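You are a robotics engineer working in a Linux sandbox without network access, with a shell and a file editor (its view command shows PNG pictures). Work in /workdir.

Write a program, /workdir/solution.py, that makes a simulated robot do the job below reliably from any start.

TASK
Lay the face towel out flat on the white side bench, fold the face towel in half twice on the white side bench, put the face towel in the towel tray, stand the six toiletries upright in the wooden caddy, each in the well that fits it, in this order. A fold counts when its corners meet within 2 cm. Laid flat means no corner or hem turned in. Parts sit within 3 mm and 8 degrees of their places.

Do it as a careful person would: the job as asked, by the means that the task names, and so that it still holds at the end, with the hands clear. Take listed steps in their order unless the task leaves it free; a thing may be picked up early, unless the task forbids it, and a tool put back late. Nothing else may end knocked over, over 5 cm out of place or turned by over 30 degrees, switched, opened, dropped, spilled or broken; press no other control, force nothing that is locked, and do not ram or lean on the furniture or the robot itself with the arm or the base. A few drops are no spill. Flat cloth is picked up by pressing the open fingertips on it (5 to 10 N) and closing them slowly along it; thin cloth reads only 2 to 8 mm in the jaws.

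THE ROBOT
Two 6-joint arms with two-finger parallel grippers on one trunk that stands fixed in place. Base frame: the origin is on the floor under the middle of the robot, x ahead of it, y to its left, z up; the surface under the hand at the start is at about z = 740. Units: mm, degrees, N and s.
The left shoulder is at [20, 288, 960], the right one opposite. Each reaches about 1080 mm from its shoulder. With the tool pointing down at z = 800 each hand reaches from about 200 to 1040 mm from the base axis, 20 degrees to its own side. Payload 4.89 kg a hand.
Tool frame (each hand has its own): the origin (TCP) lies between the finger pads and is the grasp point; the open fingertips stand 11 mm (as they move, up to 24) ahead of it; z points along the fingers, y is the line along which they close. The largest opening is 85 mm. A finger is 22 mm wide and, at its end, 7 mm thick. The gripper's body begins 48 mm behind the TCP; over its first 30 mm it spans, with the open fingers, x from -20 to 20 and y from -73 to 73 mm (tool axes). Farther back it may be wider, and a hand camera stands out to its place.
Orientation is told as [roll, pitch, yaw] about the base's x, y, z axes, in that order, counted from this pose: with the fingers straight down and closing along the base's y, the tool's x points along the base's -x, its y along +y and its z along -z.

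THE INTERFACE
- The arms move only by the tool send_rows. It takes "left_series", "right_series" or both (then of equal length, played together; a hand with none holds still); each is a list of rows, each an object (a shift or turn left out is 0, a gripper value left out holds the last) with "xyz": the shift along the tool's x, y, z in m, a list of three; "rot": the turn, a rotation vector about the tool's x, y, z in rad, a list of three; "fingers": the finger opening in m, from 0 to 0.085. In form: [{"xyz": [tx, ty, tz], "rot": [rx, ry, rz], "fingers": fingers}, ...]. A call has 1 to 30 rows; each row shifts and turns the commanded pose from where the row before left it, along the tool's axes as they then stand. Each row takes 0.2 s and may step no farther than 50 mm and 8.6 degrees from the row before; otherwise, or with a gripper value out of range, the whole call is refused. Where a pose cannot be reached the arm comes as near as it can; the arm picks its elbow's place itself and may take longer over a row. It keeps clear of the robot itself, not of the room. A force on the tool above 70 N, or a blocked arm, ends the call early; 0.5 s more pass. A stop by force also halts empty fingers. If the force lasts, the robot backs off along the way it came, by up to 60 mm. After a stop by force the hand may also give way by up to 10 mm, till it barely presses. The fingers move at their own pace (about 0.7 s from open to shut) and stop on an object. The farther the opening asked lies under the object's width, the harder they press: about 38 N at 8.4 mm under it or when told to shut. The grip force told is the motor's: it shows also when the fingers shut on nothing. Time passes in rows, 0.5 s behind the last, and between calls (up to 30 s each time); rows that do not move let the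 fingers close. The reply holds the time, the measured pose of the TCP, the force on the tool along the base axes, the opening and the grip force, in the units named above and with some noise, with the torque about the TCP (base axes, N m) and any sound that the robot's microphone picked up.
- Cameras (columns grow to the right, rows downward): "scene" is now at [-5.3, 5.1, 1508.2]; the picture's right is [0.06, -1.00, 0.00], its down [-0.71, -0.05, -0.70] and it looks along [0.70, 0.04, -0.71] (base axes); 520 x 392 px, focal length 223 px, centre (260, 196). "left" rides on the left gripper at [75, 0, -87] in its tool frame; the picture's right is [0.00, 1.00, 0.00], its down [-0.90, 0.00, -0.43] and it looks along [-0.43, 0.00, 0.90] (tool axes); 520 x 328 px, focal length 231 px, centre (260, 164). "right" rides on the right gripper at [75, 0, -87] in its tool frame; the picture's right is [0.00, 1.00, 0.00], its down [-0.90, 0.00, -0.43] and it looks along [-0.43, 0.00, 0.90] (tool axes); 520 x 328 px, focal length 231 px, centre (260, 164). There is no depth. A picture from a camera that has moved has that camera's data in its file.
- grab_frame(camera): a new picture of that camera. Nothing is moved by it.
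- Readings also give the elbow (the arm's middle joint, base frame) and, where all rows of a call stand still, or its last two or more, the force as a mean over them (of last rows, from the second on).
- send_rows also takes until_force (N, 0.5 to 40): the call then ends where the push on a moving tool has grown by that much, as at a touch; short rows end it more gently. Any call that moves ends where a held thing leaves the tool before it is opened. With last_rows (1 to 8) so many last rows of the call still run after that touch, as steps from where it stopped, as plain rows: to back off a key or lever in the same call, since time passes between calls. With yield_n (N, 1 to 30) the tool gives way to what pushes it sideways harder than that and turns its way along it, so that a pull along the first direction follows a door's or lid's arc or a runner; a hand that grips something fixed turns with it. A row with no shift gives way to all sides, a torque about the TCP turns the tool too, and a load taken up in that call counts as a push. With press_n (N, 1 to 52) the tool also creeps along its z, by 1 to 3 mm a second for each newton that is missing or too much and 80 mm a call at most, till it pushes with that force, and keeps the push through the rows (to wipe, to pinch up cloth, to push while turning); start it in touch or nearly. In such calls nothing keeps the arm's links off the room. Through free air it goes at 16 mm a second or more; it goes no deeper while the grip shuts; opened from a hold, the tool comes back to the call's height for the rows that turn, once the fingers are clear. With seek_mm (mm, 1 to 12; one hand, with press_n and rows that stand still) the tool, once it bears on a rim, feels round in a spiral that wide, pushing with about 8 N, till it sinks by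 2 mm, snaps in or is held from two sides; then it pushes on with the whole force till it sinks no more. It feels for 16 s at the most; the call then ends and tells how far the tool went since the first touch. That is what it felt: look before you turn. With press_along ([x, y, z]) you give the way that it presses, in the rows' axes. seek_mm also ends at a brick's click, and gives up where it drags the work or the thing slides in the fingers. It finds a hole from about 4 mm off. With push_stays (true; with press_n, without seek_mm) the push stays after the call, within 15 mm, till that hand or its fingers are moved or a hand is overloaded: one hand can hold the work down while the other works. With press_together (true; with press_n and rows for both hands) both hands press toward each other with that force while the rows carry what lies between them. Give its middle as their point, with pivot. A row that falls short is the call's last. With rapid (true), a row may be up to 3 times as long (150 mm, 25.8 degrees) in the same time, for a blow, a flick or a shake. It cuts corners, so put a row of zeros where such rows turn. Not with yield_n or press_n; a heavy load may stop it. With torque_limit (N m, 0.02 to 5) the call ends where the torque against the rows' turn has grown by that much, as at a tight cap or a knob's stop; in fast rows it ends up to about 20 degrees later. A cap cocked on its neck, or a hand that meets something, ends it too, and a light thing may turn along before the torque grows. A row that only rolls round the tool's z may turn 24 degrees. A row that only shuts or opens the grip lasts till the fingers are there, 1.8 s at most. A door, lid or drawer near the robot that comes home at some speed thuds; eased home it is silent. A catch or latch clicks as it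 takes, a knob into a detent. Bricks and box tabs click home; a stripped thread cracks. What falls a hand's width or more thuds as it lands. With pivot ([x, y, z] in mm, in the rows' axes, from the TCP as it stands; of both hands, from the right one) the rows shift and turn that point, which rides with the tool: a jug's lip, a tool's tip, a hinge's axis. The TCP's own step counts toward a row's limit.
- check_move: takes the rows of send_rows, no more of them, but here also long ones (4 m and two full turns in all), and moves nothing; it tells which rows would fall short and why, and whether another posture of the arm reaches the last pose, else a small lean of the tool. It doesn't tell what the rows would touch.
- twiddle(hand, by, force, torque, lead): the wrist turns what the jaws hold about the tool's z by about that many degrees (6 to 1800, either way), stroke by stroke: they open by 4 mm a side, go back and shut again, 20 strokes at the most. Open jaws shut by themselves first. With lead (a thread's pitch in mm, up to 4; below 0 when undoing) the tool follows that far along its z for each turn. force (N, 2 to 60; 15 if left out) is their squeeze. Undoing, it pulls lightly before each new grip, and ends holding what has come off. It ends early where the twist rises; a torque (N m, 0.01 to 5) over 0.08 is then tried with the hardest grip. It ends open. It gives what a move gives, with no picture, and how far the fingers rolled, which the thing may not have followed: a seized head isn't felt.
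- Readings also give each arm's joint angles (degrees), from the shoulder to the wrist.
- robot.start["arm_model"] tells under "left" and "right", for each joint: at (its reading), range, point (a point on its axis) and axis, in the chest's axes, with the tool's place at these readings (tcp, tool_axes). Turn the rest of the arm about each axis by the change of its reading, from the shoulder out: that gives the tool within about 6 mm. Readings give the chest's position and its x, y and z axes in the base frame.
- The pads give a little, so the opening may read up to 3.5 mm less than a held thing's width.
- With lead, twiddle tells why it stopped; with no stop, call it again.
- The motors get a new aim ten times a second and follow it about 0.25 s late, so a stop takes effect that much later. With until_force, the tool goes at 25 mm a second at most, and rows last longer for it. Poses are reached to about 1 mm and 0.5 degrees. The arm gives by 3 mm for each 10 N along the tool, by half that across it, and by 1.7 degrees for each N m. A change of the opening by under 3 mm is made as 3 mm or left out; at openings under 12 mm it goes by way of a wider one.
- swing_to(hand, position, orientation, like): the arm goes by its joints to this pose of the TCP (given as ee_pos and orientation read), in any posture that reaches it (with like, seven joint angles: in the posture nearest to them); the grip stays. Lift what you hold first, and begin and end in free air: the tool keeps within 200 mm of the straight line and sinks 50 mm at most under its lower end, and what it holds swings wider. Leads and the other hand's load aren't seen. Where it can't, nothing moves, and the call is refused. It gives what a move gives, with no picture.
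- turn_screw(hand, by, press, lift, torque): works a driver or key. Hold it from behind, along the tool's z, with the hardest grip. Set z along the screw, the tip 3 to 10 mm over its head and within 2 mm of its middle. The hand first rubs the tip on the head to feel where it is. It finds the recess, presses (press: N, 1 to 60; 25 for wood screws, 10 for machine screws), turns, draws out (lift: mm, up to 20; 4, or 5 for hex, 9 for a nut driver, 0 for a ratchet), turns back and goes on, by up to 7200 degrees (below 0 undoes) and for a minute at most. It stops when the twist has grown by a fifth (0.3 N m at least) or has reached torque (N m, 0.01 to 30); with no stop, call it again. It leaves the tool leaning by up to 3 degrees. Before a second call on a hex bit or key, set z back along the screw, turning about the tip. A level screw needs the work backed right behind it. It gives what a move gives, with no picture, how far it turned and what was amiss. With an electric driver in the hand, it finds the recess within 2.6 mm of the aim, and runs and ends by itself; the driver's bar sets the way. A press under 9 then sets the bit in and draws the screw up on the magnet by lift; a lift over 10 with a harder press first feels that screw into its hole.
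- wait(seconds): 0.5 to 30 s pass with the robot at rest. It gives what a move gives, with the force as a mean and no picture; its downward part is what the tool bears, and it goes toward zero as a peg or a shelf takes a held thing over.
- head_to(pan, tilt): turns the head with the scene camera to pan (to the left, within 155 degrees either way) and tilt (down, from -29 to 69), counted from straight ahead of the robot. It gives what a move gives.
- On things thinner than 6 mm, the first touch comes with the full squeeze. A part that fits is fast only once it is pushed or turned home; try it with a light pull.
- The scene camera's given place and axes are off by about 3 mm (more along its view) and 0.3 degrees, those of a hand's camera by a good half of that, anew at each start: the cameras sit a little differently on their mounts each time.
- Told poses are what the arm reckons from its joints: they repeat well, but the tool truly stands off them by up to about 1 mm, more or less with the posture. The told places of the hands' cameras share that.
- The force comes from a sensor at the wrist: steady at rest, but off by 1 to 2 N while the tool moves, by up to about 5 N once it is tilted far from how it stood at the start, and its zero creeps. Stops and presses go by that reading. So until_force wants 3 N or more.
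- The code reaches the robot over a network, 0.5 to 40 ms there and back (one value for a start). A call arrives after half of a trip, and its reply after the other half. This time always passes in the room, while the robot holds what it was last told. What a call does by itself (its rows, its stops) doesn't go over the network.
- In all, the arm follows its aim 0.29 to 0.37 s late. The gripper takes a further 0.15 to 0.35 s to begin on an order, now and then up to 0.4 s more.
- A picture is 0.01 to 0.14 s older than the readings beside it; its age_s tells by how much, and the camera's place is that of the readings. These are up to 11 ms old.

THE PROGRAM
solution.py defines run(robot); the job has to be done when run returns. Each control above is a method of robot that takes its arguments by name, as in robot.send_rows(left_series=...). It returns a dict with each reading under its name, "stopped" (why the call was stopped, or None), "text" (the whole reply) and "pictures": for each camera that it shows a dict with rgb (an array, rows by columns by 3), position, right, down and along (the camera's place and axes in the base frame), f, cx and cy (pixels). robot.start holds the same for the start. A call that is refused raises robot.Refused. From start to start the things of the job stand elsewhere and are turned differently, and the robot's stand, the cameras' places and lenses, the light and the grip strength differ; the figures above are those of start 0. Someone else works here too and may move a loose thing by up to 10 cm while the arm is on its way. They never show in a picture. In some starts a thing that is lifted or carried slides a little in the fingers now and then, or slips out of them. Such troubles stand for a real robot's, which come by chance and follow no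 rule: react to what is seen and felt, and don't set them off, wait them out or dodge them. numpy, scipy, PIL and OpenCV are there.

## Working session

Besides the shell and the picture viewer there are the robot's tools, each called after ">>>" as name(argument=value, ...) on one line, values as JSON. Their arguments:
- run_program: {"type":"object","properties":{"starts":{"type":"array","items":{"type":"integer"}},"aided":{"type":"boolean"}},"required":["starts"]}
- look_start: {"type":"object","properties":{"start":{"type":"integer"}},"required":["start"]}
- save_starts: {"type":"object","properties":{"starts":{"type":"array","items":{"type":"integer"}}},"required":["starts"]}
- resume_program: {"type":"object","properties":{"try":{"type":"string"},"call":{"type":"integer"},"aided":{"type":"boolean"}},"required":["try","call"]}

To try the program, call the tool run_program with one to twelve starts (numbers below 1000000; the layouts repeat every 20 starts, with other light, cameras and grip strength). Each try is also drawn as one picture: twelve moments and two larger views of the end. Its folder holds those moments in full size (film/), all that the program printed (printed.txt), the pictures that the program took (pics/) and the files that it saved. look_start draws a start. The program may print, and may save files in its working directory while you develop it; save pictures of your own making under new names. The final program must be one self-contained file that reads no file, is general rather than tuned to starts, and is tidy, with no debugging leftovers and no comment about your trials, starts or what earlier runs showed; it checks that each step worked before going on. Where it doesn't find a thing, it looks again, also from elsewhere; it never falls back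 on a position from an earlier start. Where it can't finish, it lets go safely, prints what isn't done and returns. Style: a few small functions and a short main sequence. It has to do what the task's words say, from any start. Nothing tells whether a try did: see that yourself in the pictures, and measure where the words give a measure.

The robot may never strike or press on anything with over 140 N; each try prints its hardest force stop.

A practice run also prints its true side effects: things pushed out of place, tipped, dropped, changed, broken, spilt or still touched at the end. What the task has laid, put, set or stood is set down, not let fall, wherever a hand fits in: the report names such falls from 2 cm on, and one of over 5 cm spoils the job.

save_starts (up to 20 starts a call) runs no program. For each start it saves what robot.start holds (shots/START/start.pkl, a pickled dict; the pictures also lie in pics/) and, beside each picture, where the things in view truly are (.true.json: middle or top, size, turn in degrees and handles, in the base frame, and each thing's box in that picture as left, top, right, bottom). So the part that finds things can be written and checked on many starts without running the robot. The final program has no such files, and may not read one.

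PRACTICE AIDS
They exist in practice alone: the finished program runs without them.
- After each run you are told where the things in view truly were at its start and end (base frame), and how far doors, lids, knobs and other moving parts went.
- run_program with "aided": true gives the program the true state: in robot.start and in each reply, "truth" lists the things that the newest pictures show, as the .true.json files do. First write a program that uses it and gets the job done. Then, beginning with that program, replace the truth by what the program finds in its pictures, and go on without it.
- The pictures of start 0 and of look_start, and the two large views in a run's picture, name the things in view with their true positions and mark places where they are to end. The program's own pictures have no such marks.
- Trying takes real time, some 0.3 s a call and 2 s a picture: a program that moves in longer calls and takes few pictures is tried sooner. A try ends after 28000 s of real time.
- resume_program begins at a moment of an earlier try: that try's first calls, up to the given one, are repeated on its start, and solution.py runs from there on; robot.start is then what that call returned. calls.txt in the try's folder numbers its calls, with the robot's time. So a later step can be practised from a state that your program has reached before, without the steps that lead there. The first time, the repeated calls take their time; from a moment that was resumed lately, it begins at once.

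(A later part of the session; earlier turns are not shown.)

```bash
cd /workdir && cat src/s0_head.py src/s1_robot.py src/s2_vision.py
```

```text
"""Lays the face towel flat, folds it twice, puts it in the tray, then fills the caddy.

Lengths are in mm, angles in degrees, places in the robot's base frame.
A pose is [x, y, z, roll, pitch, yaw].
"""
import copy
import functools
import itertools
from collections import namedtuple

import cv2
import numpy as np
from scipy.ndimage import gaussian_filter1d, maximum_filter1d
from scipy.spatial.transform import Rotation

TOP = 740.0
HANDS = ('left', 'right')
SIDE = {'left': 1, 'right': -1}


class Stuck(Exception):
    """A step cannot be finished."""


# ---------------------------------------------------------------- geometry

def unit(v):
    return np.asarray(v, float) / np.linalg.norm(v)


def heading(v):
    return np.degrees(np.arctan2(v[1], v[0]))


def toward(angle):
    return np.array([np.cos(np.radians(angle)), np.sin(np.radians(angle))])


def wrap(angle, period=360):
    return (angle + period / 2) % period - period / 2


def gap(a, b):
    return np.linalg.norm(np.subtract(a[:2], b[:2]))


def turn(pose):
    return Rotation.from_euler('xyz', pose[3:], degrees=True).as_matrix()


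def tool_axes(pose):
    return turn(pose) * [-1, 1, -1]


def placed(points, pose):
    return np.asarray(points) @ turn(pose).T + pose[:3]


def upright(xy, z=TOP, yaw=0.0, pitch=0.0):
    return np.array([xy[0], xy[1], z, 0.0, pitch, yaw])


def shifted(pose, by=(0, 0), up=0.0):
    return pose + [by[0], by[1], up, 0, 0, 0]


def ring(radius, z, n=32):
    a = np.linspace(0, 2 * np.pi, n, endpoint=False)
    return np.c_[radius * np.cos(a), radius * np.sin(a), np.full(n, float(z))]


def oblong(length, width, z, corner=0.2):
    points = ring(corner, z, 16) @ turn(upright((0, 0), yaw=11.25)).T
    return points + np.sign(points) * [length / 2 - corner, width / 2 - corner, 0]


def lathe(*profile):
    return np.vstack([ring(radius, z) for radius, z in profile])


def block(length, width, height, corner=0.2, bevel=0.0):
    return np.vstack([oblong(length - 2 * inset, width - 2 * inset, z, corner - inset)
                      for inset, z in ((bevel, 0), (0, bevel), (0, height - bevel), (bevel, height))])


# ---------------------------------------------------------------- the robot

def tip_lead(width):
    """How far the fingertips stand ahead of the TCP at this opening."""
    return np.sqrt(57.15 ** 2 - (width / 2 - 5) ** 2) - 32.6


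def finger_sections(width):
    """A finger and its links in tool axes, as rows of (z, half width in x, inner y, outer y)."""
    tip, pad = tip_lead(width), width / 2
    return np.array([(tip, 11, pad, pad + 7), (tip - 20, 11, pad, pad + 11),
                     (tip - 38, 14, pad, pad + 20), (tip - 52, 20, pad - 6, pad + 31),
                     (-48, 20, 0, max(60, pad + 31)), (-90, 30, 0, max(64, pad + 28))])


def section_points(sections, side):
    return np.array([(x, side * y, z) for z, half, inner, outer in sections
                     for x in (-half, 0, half) for y in (inner, (inner + outer) / 2, outer)])


def hand_points(width):
    """Points all over the gripper, its camera and the wrist, in tool axes."""
    sections = finger_sections(width)
    steps = np.linspace(0, len(sections) - 1, 16)
    fine = np.stack([np.interp(steps, range(len(sections)), c) for c in sections.T], 1)
    wrist = [ring(r, z, 12) for r, z in ((40, -80), (42, -130), (50, -200), (60, -290))]
    camera = [ring(r, z, 10) + [75, 0, 0] for r, z in ((15, -62), (28, -78), (28, -110))]
    return np.vstack([section_points(fine, 1), section_points(fine, -1), *wrist, *camera])


def reach_left(hand, pose):
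    """How much farther the arm could stretch at this pose; below 0 it is out of reach."""
    along = tool_axes(pose)[:, 2]
    wrist = pose[:3] - 241.8 * along - [60, 420 * SIDE[hand], 960]
    swing = heading(wrist) + SIDE[hand] * np.degrees(np.arcsin(134 / max(gap(wrist, (0, 0)), 135)))
    if abs(swing - pose[5]) > 165:
        return -100.0
    joint = wrist + 100 * unit(np.cross([*toward(swing + 90), 0], along))
    return 810 - np.hypot(joint[:2] @ toward(swing), joint[2])


def leaned(pose, way, angle):
    """The pose with the tool's body leaning by this angle toward a level direction."""
    lean = Rotation.from_rotvec(np.radians(angle) * unit([-way[1], way[0], 0]))
    angles = (lean * Rotation.from_matrix(turn(pose))).as_euler('xyz', degrees=True)
    return np.r_[pose[:3], angles[:2], pose[5] + wrap(angles[2] - pose[5])]


def within_reach(hand, pose, spare=5):
    """The pose, leaning toward the arm's shoulder as far as is needed to reach it."""
    home = np.array([60, 420 * SIDE[hand]]) - pose[:2]
    options = (leaned(pose, home, angle) for angle in range(0, 41, 2))
    return next((p for p in options if reach_left(hand, p) >= spare), leaned(pose, home, 40))


def rows_between(a, b, count):
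    poses = np.linspace(a, b, count + 1)
    rows = []
    for p, q in zip(poses, poses[1:]):
        back = tool_axes(p).T
        rows.append({'xyz': (back @ (q[:3] - p[:3]) / 1000).tolist(),
                     'rot': Rotation.from_matrix(back @ tool_axes(q)).as_rotvec().tolist()})
    return rows


class Rig:
    """The robot with its newest readings and what is known of the bench."""

    def __init__(self, robot):
        self.robot = robot
        self.now = robot.start
        self.bench = None
        self.things = {}
        self.lens_offset = {}

    def pose(self, hand):
        pose = np.r_[self.now[hand + '_ee_pos'], self.now[hand + '_orientation']].astype(float)
        joints = self.now[hand + '_joint angles']
        wound = SIDE[hand] * (joints[6] - joints[0])
        pose[5] = wound + wrap(pose[5] - wound)
        return pose

    def width(self, hand):
        return self.now[hand + '_gripper_width']

    def force(self, hand):
        return np.array(self.now[hand + '_force'], float)

    def send(self, series, **options):
        """Plays rows for one or both hands; tells why the robot stopped, if it did."""
        for first in range(0, len(next(iter(series.values()))), 30):
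            self.now = self.robot.send_rows(
                **{hand + '_series': rows[first:first + 30] for hand, rows in series.items()}, **options)
            if self.now['stopped']:
                break
        return self.now['stopped']

    def move(self, ways, step=45, width=None, **options):
        """Takes each hand through its list of poses; tells whether they all arrived."""
        paths = {hand: [self.pose(hand), *way] for hand, way in ways.items()}
        legs = np.array([np.diff(path, axis=0) for path in paths.values()])
        need = np.maximum(np.linalg.norm(legs[..., :3], axis=2) / step,
                          (np.linalg.norm(legs[..., 3:5], axis=2) + abs(legs[..., 5])) / 8.4)
        counts = np.maximum(np.ceil(need.max(0)), 1).astype(int)
        series = {hand: [row for a, b, n in zip(path, path[1:], counts) for row in rows_between(a, b, n)]
                  for hand, path in paths.items()}
        if width is not None:
            for rows in series.values():
                rows[0]['fingers'] = min(width, 85) / 1000
        stopped = self.send(series, **options)
        trace('move', stopped, {h: p[-1] for h, p in paths.items()}, {h: self.pose(h)[:3] - p[-1][:3] for h, p in paths.items()})  #dbg
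        return not stopped and all(np.linalg.norm(self.pose(hand)[:3] - path[-1][:3]) < 8
                                   for hand, path in paths.items())

    def grip(self, hands, width):
        self.send({hand: [{'fingers': min(width, 85) / 1000}] for hand in hands})

    def rest(self):
        self.now = self.robot.wait(seconds=0.5)

    def look(self, camera):
        reply = self.robot.grab_frame(camera=camera)
        self.truth = reply.get('truth')  #dbg
        picture = reply['pictures'][camera]
        offset = tool_axes(self.pose(camera)) @ self.lens_offset[camera] if camera in self.lens_offset else None
        view = View(picture, self.bench, offset)
        for hand in HANDS:
            view.hide_hand(self.pose(hand), self.width(hand))
        keep(self, camera, picture, offset)  #dbg
        return view


# ---------------------------------------------------------------- seeing

# Hue, its tolerance and least saturation, measured against the white of the bench.
COLOURS = {'teal': (178, 15, .2), 'pink': (20, 13, .2), 'lilac': (66, 20, .1), 'blue': (140, 18, .07),
           'mint': (214, 19, .07), 'yellow': (-74, 9, .12), 'wood': (-55, 10, .16),
           'tan': (-42, 12, .1), 'amber': (-21, 18, .07), 'gold': (-62, 20, .12)}
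BENCH = (485, 990)
GAMMA = 2.2


class View:
    """One picture, balanced on the bench's white, with its camera."""

    def __init__(self, picture, bench, offset=None):
        self.calibrated = offset is not None
        self.eye = np.asarray(picture['position'], float) + (offset if self.calibrated else 0)
        self.axes = np.array([picture['right'], picture['down'], picture['along']], float)
        self.focal = picture['f']
        self.middle = np.array([picture['cx'], picture['cy']]) - 0.5
        self.light = cv2.GaussianBlur((np.asarray(picture['rgb'], np.float32) + 4) ** GAMMA, (0, 0), 0.7)
        light = np.log(self.light) / GAMMA
        red, green, blue = light.transpose(2, 0, 1)
        self.tone = np.dstack([red - green, blue - green, light.mean(2)])
        self.hidden = np.zeros(red.shape, np.uint8)
        self.on_bench = self.bench_mask(bench)
        pale = (np.hypot(red - green, blue - green) < 0.25) & (self.tone[..., 2] > 4.4)
        sample = self.tone[pale & self.on_bench] if (pale & self.on_bench).sum() > 500 else self.tone[pale]
        self.tone -= np.median(sample, 0)
        self.hue = np.degrees(np.arctan2(self.tone[..., 1], self.tone[..., 0]))
        self.saturation = np.hypot(self.tone[..., 0], self.tone[..., 1])

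    def pixels(self, points):
        seen = (np.asarray(points, float) - self.eye) @ self.axes.T
        return self.focal * seen[..., :2] / np.maximum(seen[..., 2:], 5) + self.middle

    def ground(self, pixels, z=TOP):
        """Where the rays through these pixels meet the level plane at z."""
        rays = (np.asarray(pixels) - self.middle) / self.focal @ self.axes[:2] + self.axes[2]
        return self.eye[:2] + rays[..., :2] * (z - self.eye[2]) / np.minimum(rays[..., 2:], -1e-3)

    def bench_mask(self, bench, z=TOP):
        if bench is None:
            return np.ones(self.hidden.shape, bool)
        grid = np.moveaxis(np.indices(self.hidden.shape)[::-1], 0, 2)
        local = (self.ground(grid, z) - bench[:2]) @ turn(bench)[:2, :2]
        return (abs(local) < np.divide(BENCH, 2)).all(2)

    def paint(self, image, points, value=1, margin=0):
        """Fills the outline of a convex body in an image."""
        hull = cv2.convexHull(np.clip(self.pixels(points) + margin, -3000, 3000).astype(np.float32))
        return cv2.fillConvexPoly(image, np.round(hull * 16).astype(np.int32), value, shift=4)

    def hide_hand(self, pose, width):
        sections = finger_sections(width) + [1.5, 1.5, -1.5, 1.5]
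        for side, k in itertools.product((1, -1), range(len(sections) - 1)):
            points = section_points(sections[k:k + 2], side) @ tool_axes(pose).T + pose[:3]
            if ((points - self.eye) @ self.axes[2]).min() > 5:
                self.paint(self.hidden, points)

    def without(self, bodies):
        """The same picture with these convex bodies counted as hidden."""
        view = copy.copy(self)
        view.hidden = self.hidden.copy()
        for points in bodies:
            view.paint(view.hidden, points + 0.08 * (points - points.mean(0)))
        return view

    @functools.lru_cache(40)
    def mask(self, colour):
        level = self.tone[..., 2]
        if colour == 'black':
            found = (level < -0.7) & (self.saturation < 0.2)
        elif colour == 'white':
            found = (level > -0.7) & (self.saturation < 0.08)
        else:
            hue, tolerance, least = COLOURS[colour]
            found = (abs(wrap(self.hue - hue)) < tolerance) & (self.saturation > least)
        return found & (self.hidden == 0)

    def towel(self):
        """For each pixel, about the share of it that the towel fills."""
        inside = self.mask('teal')
        if not inside.any():
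            return np.zeros(inside.shape, np.float32)
        tint = -self.tone[..., 0]
        excess = self.light[..., 1] * (1 - np.exp(-GAMMA * tint))
        share = np.maximum(excess / np.median(excess[inside]), tint / (0.6 * np.median(tint[inside])))
        return share * cv2.dilate(inside.astype(np.uint8), np.ones((5, 5)))


def sample(image, pixels, outside=0):
    pixels = np.asarray(pixels, np.float32)
    return cv2.remap(np.asarray(image, np.float32), pixels[..., 0], pixels[..., 1], cv2.INTER_LINEAR,
                     borderMode=cv2.BORDER_CONSTANT, borderValue=(outside,) * 4)


def near_first(view, parts, pose):
    return sorted(parts, key=lambda part: (part[0] is not None,
                                           np.linalg.norm(placed(part[1].mean(0), pose) - view.eye)))


def edges(view, parts, pose, covered):
    """Model points on the visible outlines of convex parts, and the outlines' normals in the picture."""
    covered = covered.copy()
    points, normals = [], []
    for colour, shape in near_first(view, parts, pose):
        pixels = view.pixels(placed(shape, pose))
        loop = cv2.convexHull(pixels.astype(np.float32), returnPoints=False)[:, 0]
        loop = np.r_[loop, loop[0]]
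        sides = np.diff(pixels[loop], axis=0)
        run = np.r_[0, np.cumsum(np.linalg.norm(sides, axis=1))]
        at = np.arange(1, run[-1], max(2, run[-1] / 300))
        spots = np.stack([np.interp(at, run, c) for c in shape[loop].T], 1)
        sides = sides[np.searchsorted(run, at) - 1]
        seen = sample(covered, view.pixels(placed(spots, pose))[None], 1)[0] == 0
        points.append(spots[seen])
        normals.append((sides[:, ::-1] * [1, -1] / np.linalg.norm(sides, axis=1, keepdims=True))[seen])
        if colour:
            view.paint(covered, placed(shape, pose))
    return np.vstack(points), np.vstack(normals)


def edge_offsets(view, pixels, normals, span):
    """How far along each normal the picture's edge lies, in pixels, and how clear it is (0 to 1)."""
    steps = np.arange(-span - 1.5, span + 1.6, 0.5)
    line = sample(view.light, pixels[:, None] + normals[:, None] * steps[:, None], np.nan)
    line = line / (GAMMA * line.mean(1, keepdims=True)) @ [[2.5, 0, 1 / 3], [-2.5, -2.5, 1 / 3], [0, 2.5, 1 / 3]]
    slope = np.nan_to_num(np.linalg.norm(line[:, 2:] - line[:, :-2], axis=2))
    before, here, after = slope[:, :-2], slope[:, 1:-1], slope[:, 2:]
    peaks = (here >= before) & (here > after)
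    best = np.argmax(peaks * here * np.exp(-0.5 * (steps[2:-2] / span) ** 2), 1)
    before, here, after, found = (a[np.arange(len(best)), best] for a in (before, here, after, peaks))
    fine = 0.25 * (after - before) / np.maximum(2 * here - before - after, 1e-6)
    return (steps[2:-2][best] + fine) * found, np.clip(here / 0.1 - 0.2, 0, 1) * found


def fit(views, parts, pose, free=(0, 1, 5), spans=(4, 3, 2, 2)):
    """Draws the model's outlines onto the pictures' edges; gives its pose and the share that agrees."""
    pose, free, agreed = np.array(pose, float), list(free), 0.0
    for span in spans:
        slopes, misses, weights = [], [], []
        for view in views:
            points, normals = edges(view, parts, pose, view.hidden)
            if len(points) < 10:
                continue
            pixels = view.pixels(placed(points, pose))
            miss, weight = edge_offsets(view, pixels, normals, span)
            slopes.append(np.stack([((view.pixels(placed(points, pose + 0.1 * np.eye(6)[k])) - pixels)
                                     * normals).sum(1) / 0.1 for k in free], 1))
            misses.append(miss)
            weights.append(weight)
        if not slopes:
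            return pose, 0.0
        slope, miss, clear = np.vstack(slopes), np.concatenate(misses), np.concatenate(weights)
        change = np.zeros(len(free))
        for scale in (span, span / 2, span / 4, span / 4):
            weight = clear / (1 + ((miss - slope @ change) / scale) ** 2)
            change = np.linalg.solve(slope.T * weight @ slope + 0.05 * np.eye(len(free)), slope.T @ (weight * miss))
        pose[free] += change
        agreed = np.mean((abs(miss - slope @ change) < 0.7) & (clear > 0.1))
    return pose, agreed


def match(view, parts, pose, span):
    """Slides the model's colours over the picture; gives the best place and its score (1 at best)."""
    margin = 150
    canvas = np.pad(np.zeros_like(view.hidden), margin)
    parts = [part for part in near_first(view, parts, pose)[::-1] if part[0]]
    for k, (_, shape) in enumerate(parts):
        view.paint(canvas, placed(shape, pose), k + 1, margin)
    rim = (cv2.dilate(canvas, np.ones((7, 7))) > 0) & (canvas == 0)
    x, y, w, h = cv2.boundingRect(rim.astype(np.uint8))
    if min(w, h) < 8:
        return pose, 0.0
    drawn, rim = canvas[y:y + h, x:x + w], rim[y:y + h, x:x + w]

    def slide(mask, stencil):
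        field = np.pad(mask, span + margin)[y:y + h + 2 * span, x:x + w + 2 * span]
        return cv2.matchTemplate(field.astype(np.float32), stencil.astype(np.float32), cv2.TM_CCORR)

    weights = [(0.3 if colour == 'white' else 1) * (drawn == k + 1) for k, (colour, _) in enumerate(parts)]
    score = sum(slide(view.mask(colour), weight - 0.7 * rim * (colour != 'white'))
                for (colour, _), weight in zip(parts, weights))
    score /= np.maximum(slide(view.hidden == 0, sum(weights)), max(0.6 * sum(weights).sum(), 20))
    _, best, _, where = cv2.minMaxLoc(score)
    middle = placed(parts[0][1].mean(0), pose)
    moved = view.ground(view.pixels(middle) + where - span, middle[2])
    return shifted(pose, moved - middle[:2]), best
```

```bash
cd /workdir && cat src/s3_things.py
```

```text
# ---------------------------------------------------------------- the rigid things

# size: length, width, height; symmetry: the turn after which it looks the same (0: round);
# parts: convex bodies with their colours; well: its place in the caddy.
Model = namedtuple('Model', 'size symmetry parts well', defaults=[None])

TOILETRIES = {
    'mask jar': Model((48, 48, 36), 0, [('mint', lathe((22, 0), (24, 2), (24, 26))),
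                                        ('white', lathe((24, 26), (24, 36)))], (-62, -27)),
    'face soap': Model((50, 22, 38), 180, [('lilac', block(49.8, 21.8, 38, 2, 1))], (6, -27)),
    'balm stick': Model((29, 29, 54), 0, [('yellow', lathe((12.5, 0), (14.5, 2), (14.5, 35.5))),
                                          ('white', lathe((14.5, 35.5), (14.5, 54)))], (72, -27)),
    'face oil': Model((28, 28, 75), 90, [('amber', block(26.8, 26.8, 46, 2, 1.2)),
                                         ('gold', lathe((8.1, 46), (8.1, 57.5))),
                                         ('black', lathe((6, 57.5), (6, 68.5), (3, 75))),
                                         (None, oblong(26, 26, 45.6, 2))], (-2, 31)),
    'mask brush': Model((22, 22, 78), 0, [('black', lathe((8.5, 0), (10.5, 2), (10.4, 44))),
                                          ('gold', lathe((10.6, 44), (10.6, 54.5))),
                                          ('tan', lathe((10.5, 54.5), (12, 62), (12.3, 70), (10.8, 75), (4, 78)))],
                        (66, 31)),
    'toner bottle': Model((36, 36, 84), 0, [('blue', lathe((16.5, 0), (18, 1.5), (18, 58.5), (11, 66))),
                                            ('white', lathe((11, 67.5), (11, 84)))], (-68, 31)),
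}
WELL_RIMS = {name: (None, (oblong(*np.add(m.size[:2], 1.9), 22) if m.symmetry else ring(m.size[0] / 2 + 1, 22))
                    + [*m.well, 0]) for name, m in TOILETRIES.items()}
MODELS = {**TOILETRIES,
          'caddy': Model((200, 118, 22), 360, [('wood', block(200, 118, 22)), *WELL_RIMS.values()]),
          'tray': Model((225, 225, 22), 90, [('pink', np.vstack([oblong(218, 218, 0, 18), oblong(224, 224, 8, 21),
                                                                 oblong(224, 224, 22, 21)]))])}


def body(name, pose):
    return placed(np.vstack([shape for _, shape in MODELS[name].parts]), pose)


def shown(view, name, pose):
    """The share of a thing's outlines that is neither hidden nor outside the picture."""
    points = np.vstack([shape[np.linspace(0, len(shape) - 1, 16).astype(int)] for _, shape in MODELS[name].parts])
    return 1 - sample(view.hidden, view.pixels(placed(points, pose))[None], 1).mean()


def on_bench(bench, xy, margin=0):
    return (abs((xy[:2] - bench[:2]) @ turn(bench)[:2, :2]) < np.divide(BENCH, 2) + margin).all()


def settle(view, name, pose, spans=(4, 3, 2, 2)):
    """Fits a standing thing near this pose; gives the pose and how well it explains the picture."""
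    model = MODELS[name]
    free = [0, 1] + [5] * bool(model.symmetry) + [2] * (name not in TOILETRIES and not view.calibrated)
    fitted, agreed = fit([view], model.parts, pose, free, spans)
    if abs(fitted[2] - pose[2]) > 10 or (name == 'caddy' and agreed < 0.68):
        return pose, 0.0
    score = agreed * match(view, model.parts, fitted, 1)[1]
    return upright(view.ground(view.pixels(fitted[:3]), pose[2]), pose[2], fitted[5]), score


def candidates(view, name):
    """Rough standing poses of a thing, one for each patch of its colours on the bench."""
    model = MODELS[name]
    for colour, shape in model.parts:
        if colour in (None, 'white', 'gold'):
            continue
        found = (view.mask(colour) & view.on_bench).astype(np.uint8)
        count, _, stats, middles = cv2.connectedComponentsWithStats(found)
        for k in np.argsort(-stats[1:, 4])[:4] + 1:
            xy = view.ground(middles[k], TOP + shape[:, 2].mean())
            area = stats[k, 4] * (np.linalg.norm(view.eye - [*xy, TOP]) / view.focal) ** 2
            if 0.1 < area / (model.size[0] * model.size[1]) < 8:
                span = int(max(stats[k, 2:4]) / 3) + 4
                options = [match(view, model.parts, upright(xy, yaw=yaw), span)
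                           for yaw in range(0, min(model.symmetry, 180) or 1, 10)]
                pose, score = max(options, key=lambda option: option[1])
                if score > 0.3:
                    yield from (pose + [0, 0, 0, 0, 0, yaw] for yaw in range(0, model.symmetry or 1, 180))


def find(views, name, bench, known=None):
    """The pose of a standing thing in these pictures, or None."""
    options = [] if known is None else [(*settle(view, name, known), view) for view in views]
    if max((option[1] for option in options), default=0) < 0.45:
        spans = (4, 3, 2, 2) if name in TOILETRIES else (14, 10, 7, 4, 3, 2, 2)
        options += [(*settle(view, name, pose, spans), view) for view in views for pose in candidates(view, name)]
    options = [(score - gap(pose, view.eye) / 1000, pose) for pose, score, view in options
               if score > 0.33 and on_bench(bench, pose) and shown(view, name, pose) > 0.4 + 0.4 * (name != 'caddy')]
    trace('find', name, max(options, key=lambda option: option[0], default=(0, None)))  #dbg
    return max(options, key=lambda option: option[0], default=(0, None))[1]


def find_bench(views, near):
    """Looks for the bench's front and side edges around a place that is on it."""
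    xs, ys = near[0] + np.arange(-500, 400, 4.0), near[1] + np.arange(-800, 800, 4.0)
    grid = np.stack(np.meshgrid(xs, ys, [TOP], indexing='ij'), -1)[:, :, 0]
    shade = sum(sample(view.mask('white') - 0.5 * (view.hidden == 0), view.pixels(grid)) for view in views)
    depth, length = BENCH[0] // 4, BENCH[1] // 4
    stencil = np.pad(np.pad(np.zeros((depth - 26, length - 12)), 6, constant_values=1), 6, constant_values=-1)[:-12]
    where = cv2.minMaxLoc(cv2.matchTemplate(shade, stencil.astype(np.float32), cv2.TM_CCORR))[3]
    rough = upright((xs[where[1] + 6] + BENCH[0] / 2 - 2, ys[where[0] + 6] + BENCH[1] / 2 - 2))
    return fit(views, [(None, oblong(*BENCH, 0))], rough)[0]


def update(rig, views, names):
    """Renews the places of things from pictures, and forgets those that are no longer there."""
    for name in names:
        known = rig.things.get(name)
        pose = find(views, name, rig.bench, known)
        if pose is not None:
            rig.things[name] = pose
        elif known is not None and any(shown(view, name, known) > 0.97 for view in views):
            del rig.things[name]


def lookout(rig, hand, along, across):
    """A high pose from which the hand's camera looks down on a part of the bench."""
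    return within_reach(hand, upright(placed([along - 70, across, 0], rig.bench), 1080, 0, 10))


def survey(rig, names):
    """Looks over the bench, from ever new places until all these things are known."""
    spots = [((0, 160), (0, -300)), ((60, 330), (60, -160)), ((-70, 100), (-70, -430)), ((110, 230), (110, -360))]
    for left, right in spots:
        rig.move({'left': [lookout(rig, 'left', *left)], 'right': [lookout(rig, 'right', *right)]}, width=85)
        update(rig, [rig.look(hand) for hand in HANDS], names)
        if all(name in rig.things for name in names):
            return True
    return False


def locate_bench(rig):
    """Finds the towel with the head's camera, then the bench around it with the hands' cameras."""
    for pan in (None, 0, 20, -20):
        if pan is not None:
            rig.move({hand: [upright((450, 450 * SIDE[hand]), 1100)] for hand in HANDS})
            rig.now = rig.robot.head_to(pan=pan, tilt=45)
        view = rig.look('scene')
        rows, columns = np.nonzero(cv2.erode(view.mask('teal').astype(np.uint8), np.ones((3, 3))))
        if len(rows) > 100:
            near = view.ground([np.median(columns), np.median(rows)], TOP + 20)
            rig.bench = upright(near + [50, 0])
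            rig.move({'left': [lookout(rig, 'left', 0, 160)], 'right': [lookout(rig, 'right', 0, -300)]}, width=85)
            rig.bench = find_bench([rig.look(hand) for hand in HANDS], near)
            trace('bench', rig.bench)  #dbg
            return
    raise Stuck('the towel is nowhere to be seen')


# ---------------------------------------------------------------- keeping clear

def clearance(rig, points, leave_out=()):
    """The least distance from these points to the things, the wall and the basket beside the bench."""
    local = (points - rig.bench[:3]) @ turn(rig.bench)
    gaps = [BENCH[0] / 2 - local[:, 0], np.maximum(local[:, 1] + BENCH[1] / 2 + 20, local[:, 2] - 135)]
    for name, pose in rig.things.items():
        if name not in leave_out:
            model = MODELS[name]
            local = (points - pose[:3]) @ turn(pose)
            aside = ((abs(local[:, :2]) - np.divide(model.size[:2], 2)).max(1) if model.symmetry
                     else np.hypot(local[:, 0], local[:, 1]) - model.size[0] / 2 - 2)
            above = local[:, 2] - model.size[2]
            gaps.append(np.maximum(aside, above if name in TOILETRIES else 3 * above))
    return min(g.min() for g in gaps)


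def ease(rig, hand, pose, points, leave_out=()):
    """How much room there is at a pose, both to obstacles and to the end of the arm's reach."""
    return min(clearance(rig, points @ tool_axes(pose).T + pose[:3], leave_out), reach_left(hand, pose) + 5)


def travel(rig, hand, goal, width=None, load=None):
    """Takes a hand up, across and down to a goal, by the lowest route that keeps clear of everything."""
    start, best = rig.pose(hand), (-np.inf, None)
    points = hand_points(max(rig.width(hand), width or 0))
    points = points if load is None else np.vstack([points, load])
    for pull, level in itertools.product((0, 60, 130, 200), (0, 820, 845, 870, 895, 930)):
        ends = [shifted(p, up=max(level - p[2], 0)) for p in (start, goal)]
        inner = [shifted(p, pull * unit([60, 420 * SIDE[hand]] - p[:2])) for p in ends]
        way = [ends[0], *inner, ends[1]] if pull else ends
        steps = [p for a, b in zip(way, way[1:])
                 for p in np.linspace(a, b, int(max(gap(a, b) / 12, abs(a[5] - b[5]) / 10)) + 2)]
        room = min(ease(rig, hand, p, points) for p in steps)
        if room > best[0] + 1:
            best = room, way
        if room >= 8:
            break
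    way = [p for p, before in zip([*best[1], goal], [start, *best[1]]) if abs(p - before).max() > 0.5] or [goal]
    trace('travel', best[0], len(way))  #dbg
    return rig.move({hand: way}, width=width)


def park(rig, hand):
    rig.move({hand: [upright((500, 470 * SIDE[hand]), 1050)]})


def calibrate(rig, hand, name):
    """Finds where a hand's camera really sits, by looking at the tray or the caddy from three sides."""
    local = (rig.things[name][:3] - rig.bench[:3]) @ turn(rig.bench)
    over = placed([min(local[0], BENCH[0] / 2 - 110), local[1], 0], rig.bench)
    slopes, places = [], []
    for yaw in (-75, 0, 75):
        travel(rig, hand, within_reach(hand, upright(over, 900 if name == 'caddy' else 950, yaw), 15), 85)
        rig.rest()
        view = rig.look(hand)
        found = find([view], name, rig.bench, rig.things[name])
        if found is None:
            return False
        slopes.append(np.c_[-tool_axes(rig.pose(hand)), np.eye(3)[:, :2]])
        places.append(fit([view], MODELS[name].parts, found, (0, 1, 2, 5))[0][:3] - [0, 0, TOP])
    slopes, places = np.vstack(slopes), np.concatenate(places)
    answer = np.linalg.lstsq(slopes, places, rcond=None)[0]
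    trace('calibrate', hand, answer, slopes @ answer - places)  #dbg
    if abs(slopes @ answer - places).max() > 1.5:
        return False
    rig.lens_offset[hand] = rig.lens_offset.get(hand, 0) + answer[:3]
    rig.things[name] = upright(answer[3:], yaw=found[5])
    return True
```

```bash
cd /workdir && cat src/s4_towel.py
```

```text
# ---------------------------------------------------------------- seeing the towel

TOWEL = 315.0
SPACING = 2.0


def outline(view, z=TOP + 5):
    """The towel's outline, anticlockwise in even steps, and whether all of it is in sight."""
    share = cv2.resize(view.towel(), None, fx=3, fy=3)
    patch = cv2.morphologyEx((share > 0.5).astype(np.uint8), cv2.MORPH_CLOSE, np.ones((9, 9)))
    contours = cv2.findContours(patch, cv2.RETR_EXTERNAL, cv2.CHAIN_APPROX_NONE)[0]
    contour = max(contours, key=cv2.contourArea, default=None)
    if contour is None or cv2.contourArea(contour) < 5000:
        return None, False
    pixels = (gaussian_filter1d(contour[:, 0].astype(float), 2, axis=0, mode='wrap') - 1) / 3
    loop = view.ground(pixels, z)
    run = np.r_[0, np.cumsum(np.linalg.norm(np.diff(loop, axis=0), axis=1))]
    cut_off = sample(cv2.dilate(view.hidden, np.ones((5, 5))), (pixels + 0.02 * (pixels - view.middle))[None], 1) > 0
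    return np.stack([np.interp(np.arange(0, run[-1], SPACING), run, c) for c in loop.T], 1), not cut_off.any()


def overlook(hand, spot, height):
    """A pose in reach from which the spot lies in the middle of the hand camera's free view."""
    for pitch in range(10, -31, -4):
        pose = upright(spot, height, 0, pitch)
        eye, ray = np.array([[75, 0, -87], [-0.22, 0, 1]]) @ tool_axes(pose).T
        pose[:2] -= (eye + ray * (TOP - height - eye[2]) / ray[2])[:2]
        if reach_left(hand, pose) > 5:
            break
    return pose


def see_towel(rig, near):
    """The towel's outline as the left hand sees it from above and the right hand from the side."""
    for height in (1090, 1130, 1170):
        left = overlook('left', near, height)
        rig.move({'left': [left], 'right': [overlook('right', [near[0], left[1] - 320], height)]}, width=85)
        rig.rest()
        loop, whole = outline(rig.look('left'))
        trace('towel', whole, truth(rig))  #dbg
        centred = whole and gap(loop.mean(0), near) < 70
        near = rig.bench[:2] if loop is None else loop.mean(0)
        if centred:
            break
    if loop is None:
        raise Stuck('the towel is not on the bench')
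    aslant = outline(rig.look('right'))[0]
    return loop, loop if aslant is None else aslant


def bends(loop, arm):
    """How far the outline turns outward at each of its points, between chords of this length."""
    count = int(arm / SPACING)
    return wrap(heading((np.roll(loop, -count, 0) - loop).T) - heading((loop - np.roll(loop, count, 0)).T))


def tips(loop):
    """The indices of the outline's corners and tips."""
    bend = bends(loop, 10) + bends(loop, 24)
    return np.nonzero((bend == maximum_filter1d(bend, 21, mode='wrap')) & (bend > 85))[0]


def stretch_of(loop, first, last):
    return np.roll(loop, -first, 0)[:(last - first) % len(loop) + 1]


def sag(edge):
    """How far a stretch of outline strays from its chord."""
    along = unit(edge[-1] - edge[0])
    return abs((edge - edge[0]) @ [-along[1], along[0]]).max()


def four_corners(loop):
    """The corners of the four straight sides that fit the outline, and how far the outline strays from them."""
    box = cv2.boxPoints(cv2.minAreaRect(loop.astype(np.float32)))
    marks = sorted(int(np.argmin(np.linalg.norm(loop - corner, axis=1))) for corner in box)
    lines = []
    for first, last in zip(marks, np.roll(marks, -1)):
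        side = stretch_of(loop, first, last)
        if len(side) < 20:
            return box, np.inf
        lines.append(cv2.fitLine(side[6:-6].astype(np.float32), cv2.DIST_HUBER, 0, 0.01, 0.01)[:, 0])
    corners = np.array([a[2:] + a[:2] * np.linalg.solve(np.c_[a[:2], -b[:2]] + 1e-9, b[2:] - a[2:])[0]
                        for a, b in zip(np.roll(lines, 1, 0), lines)], np.float32)
    return corners.astype(float), max(abs(cv2.pointPolygonTest(corners, tuple(point), True)) for point in loop)


def sides(corners):
    return np.linalg.norm(np.roll(corners, -1, 0) - corners, axis=1)


def lies_flat(loop):
    corners, stray = four_corners(loop)
    trace('flat?', sides(corners), stray)  #dbg
    return stray < 9 and abs(sides(corners) - TOWEL).max() < 12


# ---------------------------------------------------------------- handling cloth

# point: on the cloth's edge; along: the way the edge runs toward the other hand; inward: into the cloth.
Edge = namedtuple('Edge', 'point along inward')
# opening of the jaws; depth: how far inside the edge the inner finger presses, and with what force;
# tilt: the lean that brings the outer finger down to the bench; least: what the jaws read with all layers in them.
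Pinch = namedtuple('Pinch', 'layers opening depth force tilt least')
HEM, DOUBLE, STACK = Pinch(1, 44, 32, 6, 0, 1.5), Pinch(2, 48, 38, 6, 5, 6.5), Pinch(4, 62, 50, 9, 9, 11)


def tips_at(xy, z, yaw, width=0):
    return upright(xy, z + tip_lead(width), yaw)


def pinch_pose(edge, yaw, pinch, z=TOP + 3):
    pose = leaned(upright(edge.point + edge.inward * (pinch.depth - pinch.opening / 2), z, yaw), -edge.inward, pinch.tilt)
    pose[:3] -= tool_axes(pose)[:, 2] * tip_lead(pinch.opening)
    return pose


def holds(rig, hand, pinch):
    return pinch.least < rig.width(hand) < 30


def edge_shift(view, edge, layers):
    """How far inside its expected place the towel's edge is seen, or None."""
    across = np.arange(-30, 25, 0.5)
    spots = edge.point + across[:, None] * edge.inward + np.arange(-8, 9, 2)[:, None, None] * edge.along
    pixels = view.pixels(np.dstack([spots, np.full(spots.shape[:2], TOP + 5.5 * layers)]))
    begins = np.argmax(sample(view.towel(), pixels) > 0.5, axis=1)
    clear = sample(view.hidden, pixels, 1)[np.arange(len(begins)), begins - 5] == 0
    found = across[begins[(begins > 5) & clear]]
    trace('edge', found)  #dbg
    return np.median(found) if len(found) > 3 else None


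def pinch_edge(rig, hand, edge, yaw, pinch, thickness):
    """Presses one finger on the cloth and sweeps the edge against it with the other."""
    pose = pinch_pose(edge, yaw, pinch, TOP + thickness)
    if not travel(rig, hand, shifted(pose, up=70 - thickness), pinch.opening):
        return False
    rig.rest()
    shift = edge_shift(rig.look(hand), edge, pinch.layers)
    if shift is None or not rig.move({hand: [shifted(pose, shift * edge.inward, up) for up in (15, 0)]}, step=20):
        return False
    sweep = np.sign(tool_axes(pose)[:2, 1] @ edge.inward) * (pinch.opening - 4 * pinch.layers) / 14000
    closing = [{'fingers': width / 1000, 'xyz': [0, sweep, 0]}
               for width in np.linspace(pinch.opening, 4 * pinch.layers, 8)[1:]]
    rig.send({hand: [{}] * (2 + thickness // 4) + closing
              + [{'fingers': 0, 'xyz': [0.001, 0, 0]}, {'xyz': [-0.001, 0, 0]}, {}]}, press_n=pinch.force)
    trace('pinched', hand, rig.width(hand), rig.pose(hand), rig.force(hand), rig.now['stopped'])  #dbg
    return holds(rig, hand, pinch)


def let_go(rig, hands, onward, opening=50):
    """Pins the cloth with the trailing finger and opens the leading one, so that the edge unrolls forward."""
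    series = {}
    for hand in hands:
        widths = np.linspace(min(rig.width(hand), opening), opening, 6)
        step = np.r_[onward, 0] @ tool_axes(rig.pose(hand)) * (widths[1] - widths[0]) / 2000
        series[hand] = [{}] * 3 + [{'fingers': width / 1000, 'xyz': step.tolist()} for width in widths[1:]] + [{}] * 2
    rig.send(series, press_n=3)
    trace('opened', {h: rig.pose(h) for h in hands}, {h: rig.force(h) for h in hands})  #dbg
    rig.move({hand: [shifted(rig.pose(hand), up=up) for up in (25, 120)] for hand in hands}, step=25)


def cloth_yaws(rig, hand, edge, pinch, later=lambda yaw: []):
    """The tool's yaw with the most room to pinch an edge and to reach later poses, as (room, yaw)."""
    points = hand_points(pinch.opening)
    return max((min(min(ease(rig, hand, pose, points) for pose in [pinch_pose(edge, yaw, pinch), *later(yaw)]), 15)
                - abs(yaw + 45) / 100, yaw) for yaw in wrap(heading(edge.along) + np.array([0, 180])))


# ---------------------------------------------------------------- laying it flat

def free_place(rig):
    """The clearest place at the bench's front for the flat towel and the hands around it, as (room, middle)."""
    middles = np.linspace(-250, 350, 301)
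    rooms = 30 - abs(middles) / 100
    for name, pose in rig.things.items():
        rim = placed(oblong(*MODELS[name].size[:2], 0, 1), pose)
        rim = (np.linspace(rim, np.roll(rim, 1, 0), 30).reshape(-1, 3) - rig.bench[:3]) @ turn(rig.bench)
        depth = rim[:, 0] + BENCH[0] / 2
        margin = np.where(depth < TOWEL / 2 + 40, 42, 20) if name in TOILETRIES else 20
        aside = abs(rim[:, 1] - middles[:, None]) - TOWEL / 2 - margin
        rooms = np.minimum(rooms, np.maximum(aside, depth - TOWEL - 60).min(1))
    return rooms.max(), placed([(TOWEL - BENCH[0]) / 2 + 12, middles[rooms.argmax()], 0], rig.bench)[:2]


def slide_tray(rig, by):
    """Slides the tray along the bench by its near rim."""
    tray = rig.things['tray']
    outward = 180 + wrap(tray[5], 90)
    rim = tips_at(tray[:2] + 110.5 * toward(outward), TOP + 11, outward - 270)
    if travel(rig, 'left', shifted(rim, up=50), 34) and rig.move({'left': [rim]}, step=15, until_force=10):
        rig.grip(['left'], 0)
        rig.move({'left': [shifted(rim, by)]}, step=10)
        rig.things['tray'] = shifted(tray, rig.pose('left')[:2] - rim[:2])
        rig.grip(['left'], 34)
    rig.move({'left': [shifted(rig.pose('left'), up=120)]})


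def edge_at(loop, index, way):
    """The edge that leaves a tip of the outline forward (1) or backward (-1)."""
    along = unit(loop[(index + 20 * way) % len(loop)] - loop[(index + 2 * way) % len(loop)])
    return Edge(loop[(index + 7 * way) % len(loop)], along, way * np.array([-along[1], along[0]]))


def tip_pairs(loop, aslant):
    """Pairs of tips to lift the towel by, with their promise: low, sharp ones with a hem between rank first."""
    fine, coarse = bends(loop, 8), bends(loop, 24)
    worth = {}
    for k in tips(loop):
        parallax = np.linalg.norm(aslant - loop[k], axis=1).min()
        worth[k] = min(fine[k] / 55, 1) * min(coarse[k] / 85, 1) / (1 + (parallax / 20) ** 2)
    for first, last in itertools.permutations(worth, 2):
        between, length = stretch_of(loop, first, last), gap(loop[first], loop[last])
        if len(between) < len(loop) / 2 and 140 < length < TOWEL + 20:
            hem = np.exp(-(sag(between) / 25) ** 2 - ((length - TOWEL) / 40) ** 2)
            promise = (worth[first] + worth[last]) * (1 + 2 * hem) - between[:, 0].mean() / 1000
            yield promise, (edge_at(loop, first, 1), edge_at(loop, last, -1))


def straightening(edges, hand):
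    """The turn of a hand that brings its edge in line with the other hand, and both across the bench."""
    chord = heading(edges['right'].point - edges['left'].point)
    return wrap(-90 - chord) + wrap(chord + 90 - 90 * SIDE[hand] - heading(edges[hand].along))


def plan_lift(rig, pairs, place, skip):
    """Chooses an edge and a yaw for each hand, leaving out the best few."""
    plans = []
    for promise, pair in pairs:
        options = []
        for edges in (dict(zip(HANDS, pair)), dict(zip(HANDS, pair[::-1]))):
            ends = {hand: place + [TOWEL / 2, (TOWEL / 2 - 15) * SIDE[hand]] for hand in HANDS}
            rooms, yaws = zip(*(cloth_yaws(rig, hand, edges[hand], HEM, lambda yaw: [within_reach(
                hand, tips_at(ends[hand], TOP + 30, yaw + straightening(edges, hand)))]) for hand in HANDS))
            across = unit(edges['left'].point - edges['right'].point)[1]
            if across > -0.6:
                options.append((min(rooms) + 5 * across, edges, dict(zip(HANDS, yaws))))
        room, edges, yaws = max(options, key=lambda option: option[0])
        plans.append((promise + min(room + 5, 0), edges, yaws))
        trace('pair', promise, room, edges['left'].point, edges['right'].point, yaws)  #dbg
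    if not plans:
        raise Stuck('the towel shows no two tips to lift it by')
    return sorted(plans, key=lambda plan: -plan[0])[skip % len(plans)][1:]


def take_both(rig, edges, yaws, thickness):
    """Pinches the nearer edge, leans that hand out of the way, and pinches the other."""
    first, second = sorted(HANDS, key=lambda hand: edges[hand].point[0])
    rig.move({hand: [within_reach(hand, upright(edges[hand].point + [0, 230 * SIDE[hand]], 930, yaws[hand]))]
              for hand in HANDS})
    if not pinch_edge(rig, first, edges[first], yaws[first], HEM, thickness):
        return False
    if gap(edges[first].point, edges[second].point) < 260:
        away = unit(edges[first].point - edges[second].point) + [0, 0.5 * SIDE[first]]
        rig.move({first: [leaned(shifted(rig.pose(first), 10 * unit(away), 5), away, 25)]})
    return pinch_edge(rig, second, edges[second], yaws[second], HEM, thickness)


def hang_out(rig, edges, yaws, place):
    """Lifts the towel, turns it to hang across the bench and pulls its top edge straight."""
    start = {hand: rig.pose(hand) for hand in HANDS}
    chord = start['left'][:2] - start['right'][:2]
    middle, half = start['right'][:2] + chord / 2, np.linalg.norm(chord) / 2
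    ways = {hand: [shifted(start[hand], up=60)] for hand in HANDS}
    for hand, share in itertools.product(HANDS, (0.25, 0.5, 0.75, 1)):
        spoke = toward(heading(chord) + share * wrap(90 - heading(chord)))
        xy = middle + share * (place - [60, 0] - middle) + SIDE[hand] * (half - 4) * spoke
        ways[hand].append(np.r_[xy, np.interp(share, (0, 0.5, 1), (830, 1040, 1095)), (1 - share) * start[hand][3:5],
                                yaws[hand] + share * straightening(edges, hand)])
    arrived = rig.move(ways)
    if arrived and all(holds(rig, hand, HEM) for hand in HANDS):
        rig.rest()
        rig.move({hand: [shifted(ways[hand][-1], [0, (TOWEL / 2 - half + 4) * SIDE[hand]])] for hand in HANDS},
                 step=5, until_force=4)
        trace('stretched', gap(rig.pose('left'), rig.pose('right')), rig.force('left'), rig.force('right'), rig.width('left'), rig.width('right'))  #dbg
    return arrived


def draw_over_edge(rig, place):
    """Lowers the hanging towel in front of the bench and draws it up over the edge to its place."""
    front, end = rig.bench[0] - BENCH[0] / 2, place[0] + TOWEL / 2 - 28
    half = gap(rig.pose('left'), rig.pose('right')) / 2 - 2
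    path = [(front - 55, 1060), (front - 55, 790), (front + 145, 772), (end - 15, 770), (end, TOP + 10)]
    rig.move({hand: [within_reach(hand, tips_at((x, place[1] + half * SIDE[hand]), z, rig.pose(hand)[5]))
                     for x, z in path] for hand in HANDS})


def lay_flat(rig):
    """Hangs the towel out and lays it down until it lies flat; gives its corners."""
    room, place = free_place(rig)
    if room < -2 and 'tray' in rig.things:
        slide_tray(rig, [0, min(-2 * room, 100)])
        room, place = free_place(rig)
    trace('place', room, place)  #dbg
    misses = 0
    for _ in range(5):
        loop, aslant = see_towel(rig, place)
        if lies_flat(loop):
            return four_corners(loop)[0]
        edges, yaws = plan_lift(rig, tip_pairs(loop, aslant), place, misses // 2)
        if take_both(rig, edges, yaws, 20):
            misses = 0
            hang_out(rig, edges, yaws, place)
            draw_over_edge(rig, place)
        else:
            misses += 1
        let_go(rig, HANDS, [1, 0])
    see_towel(rig, place)  #dbg
    raise Stuck('the towel does not lie flat')
```

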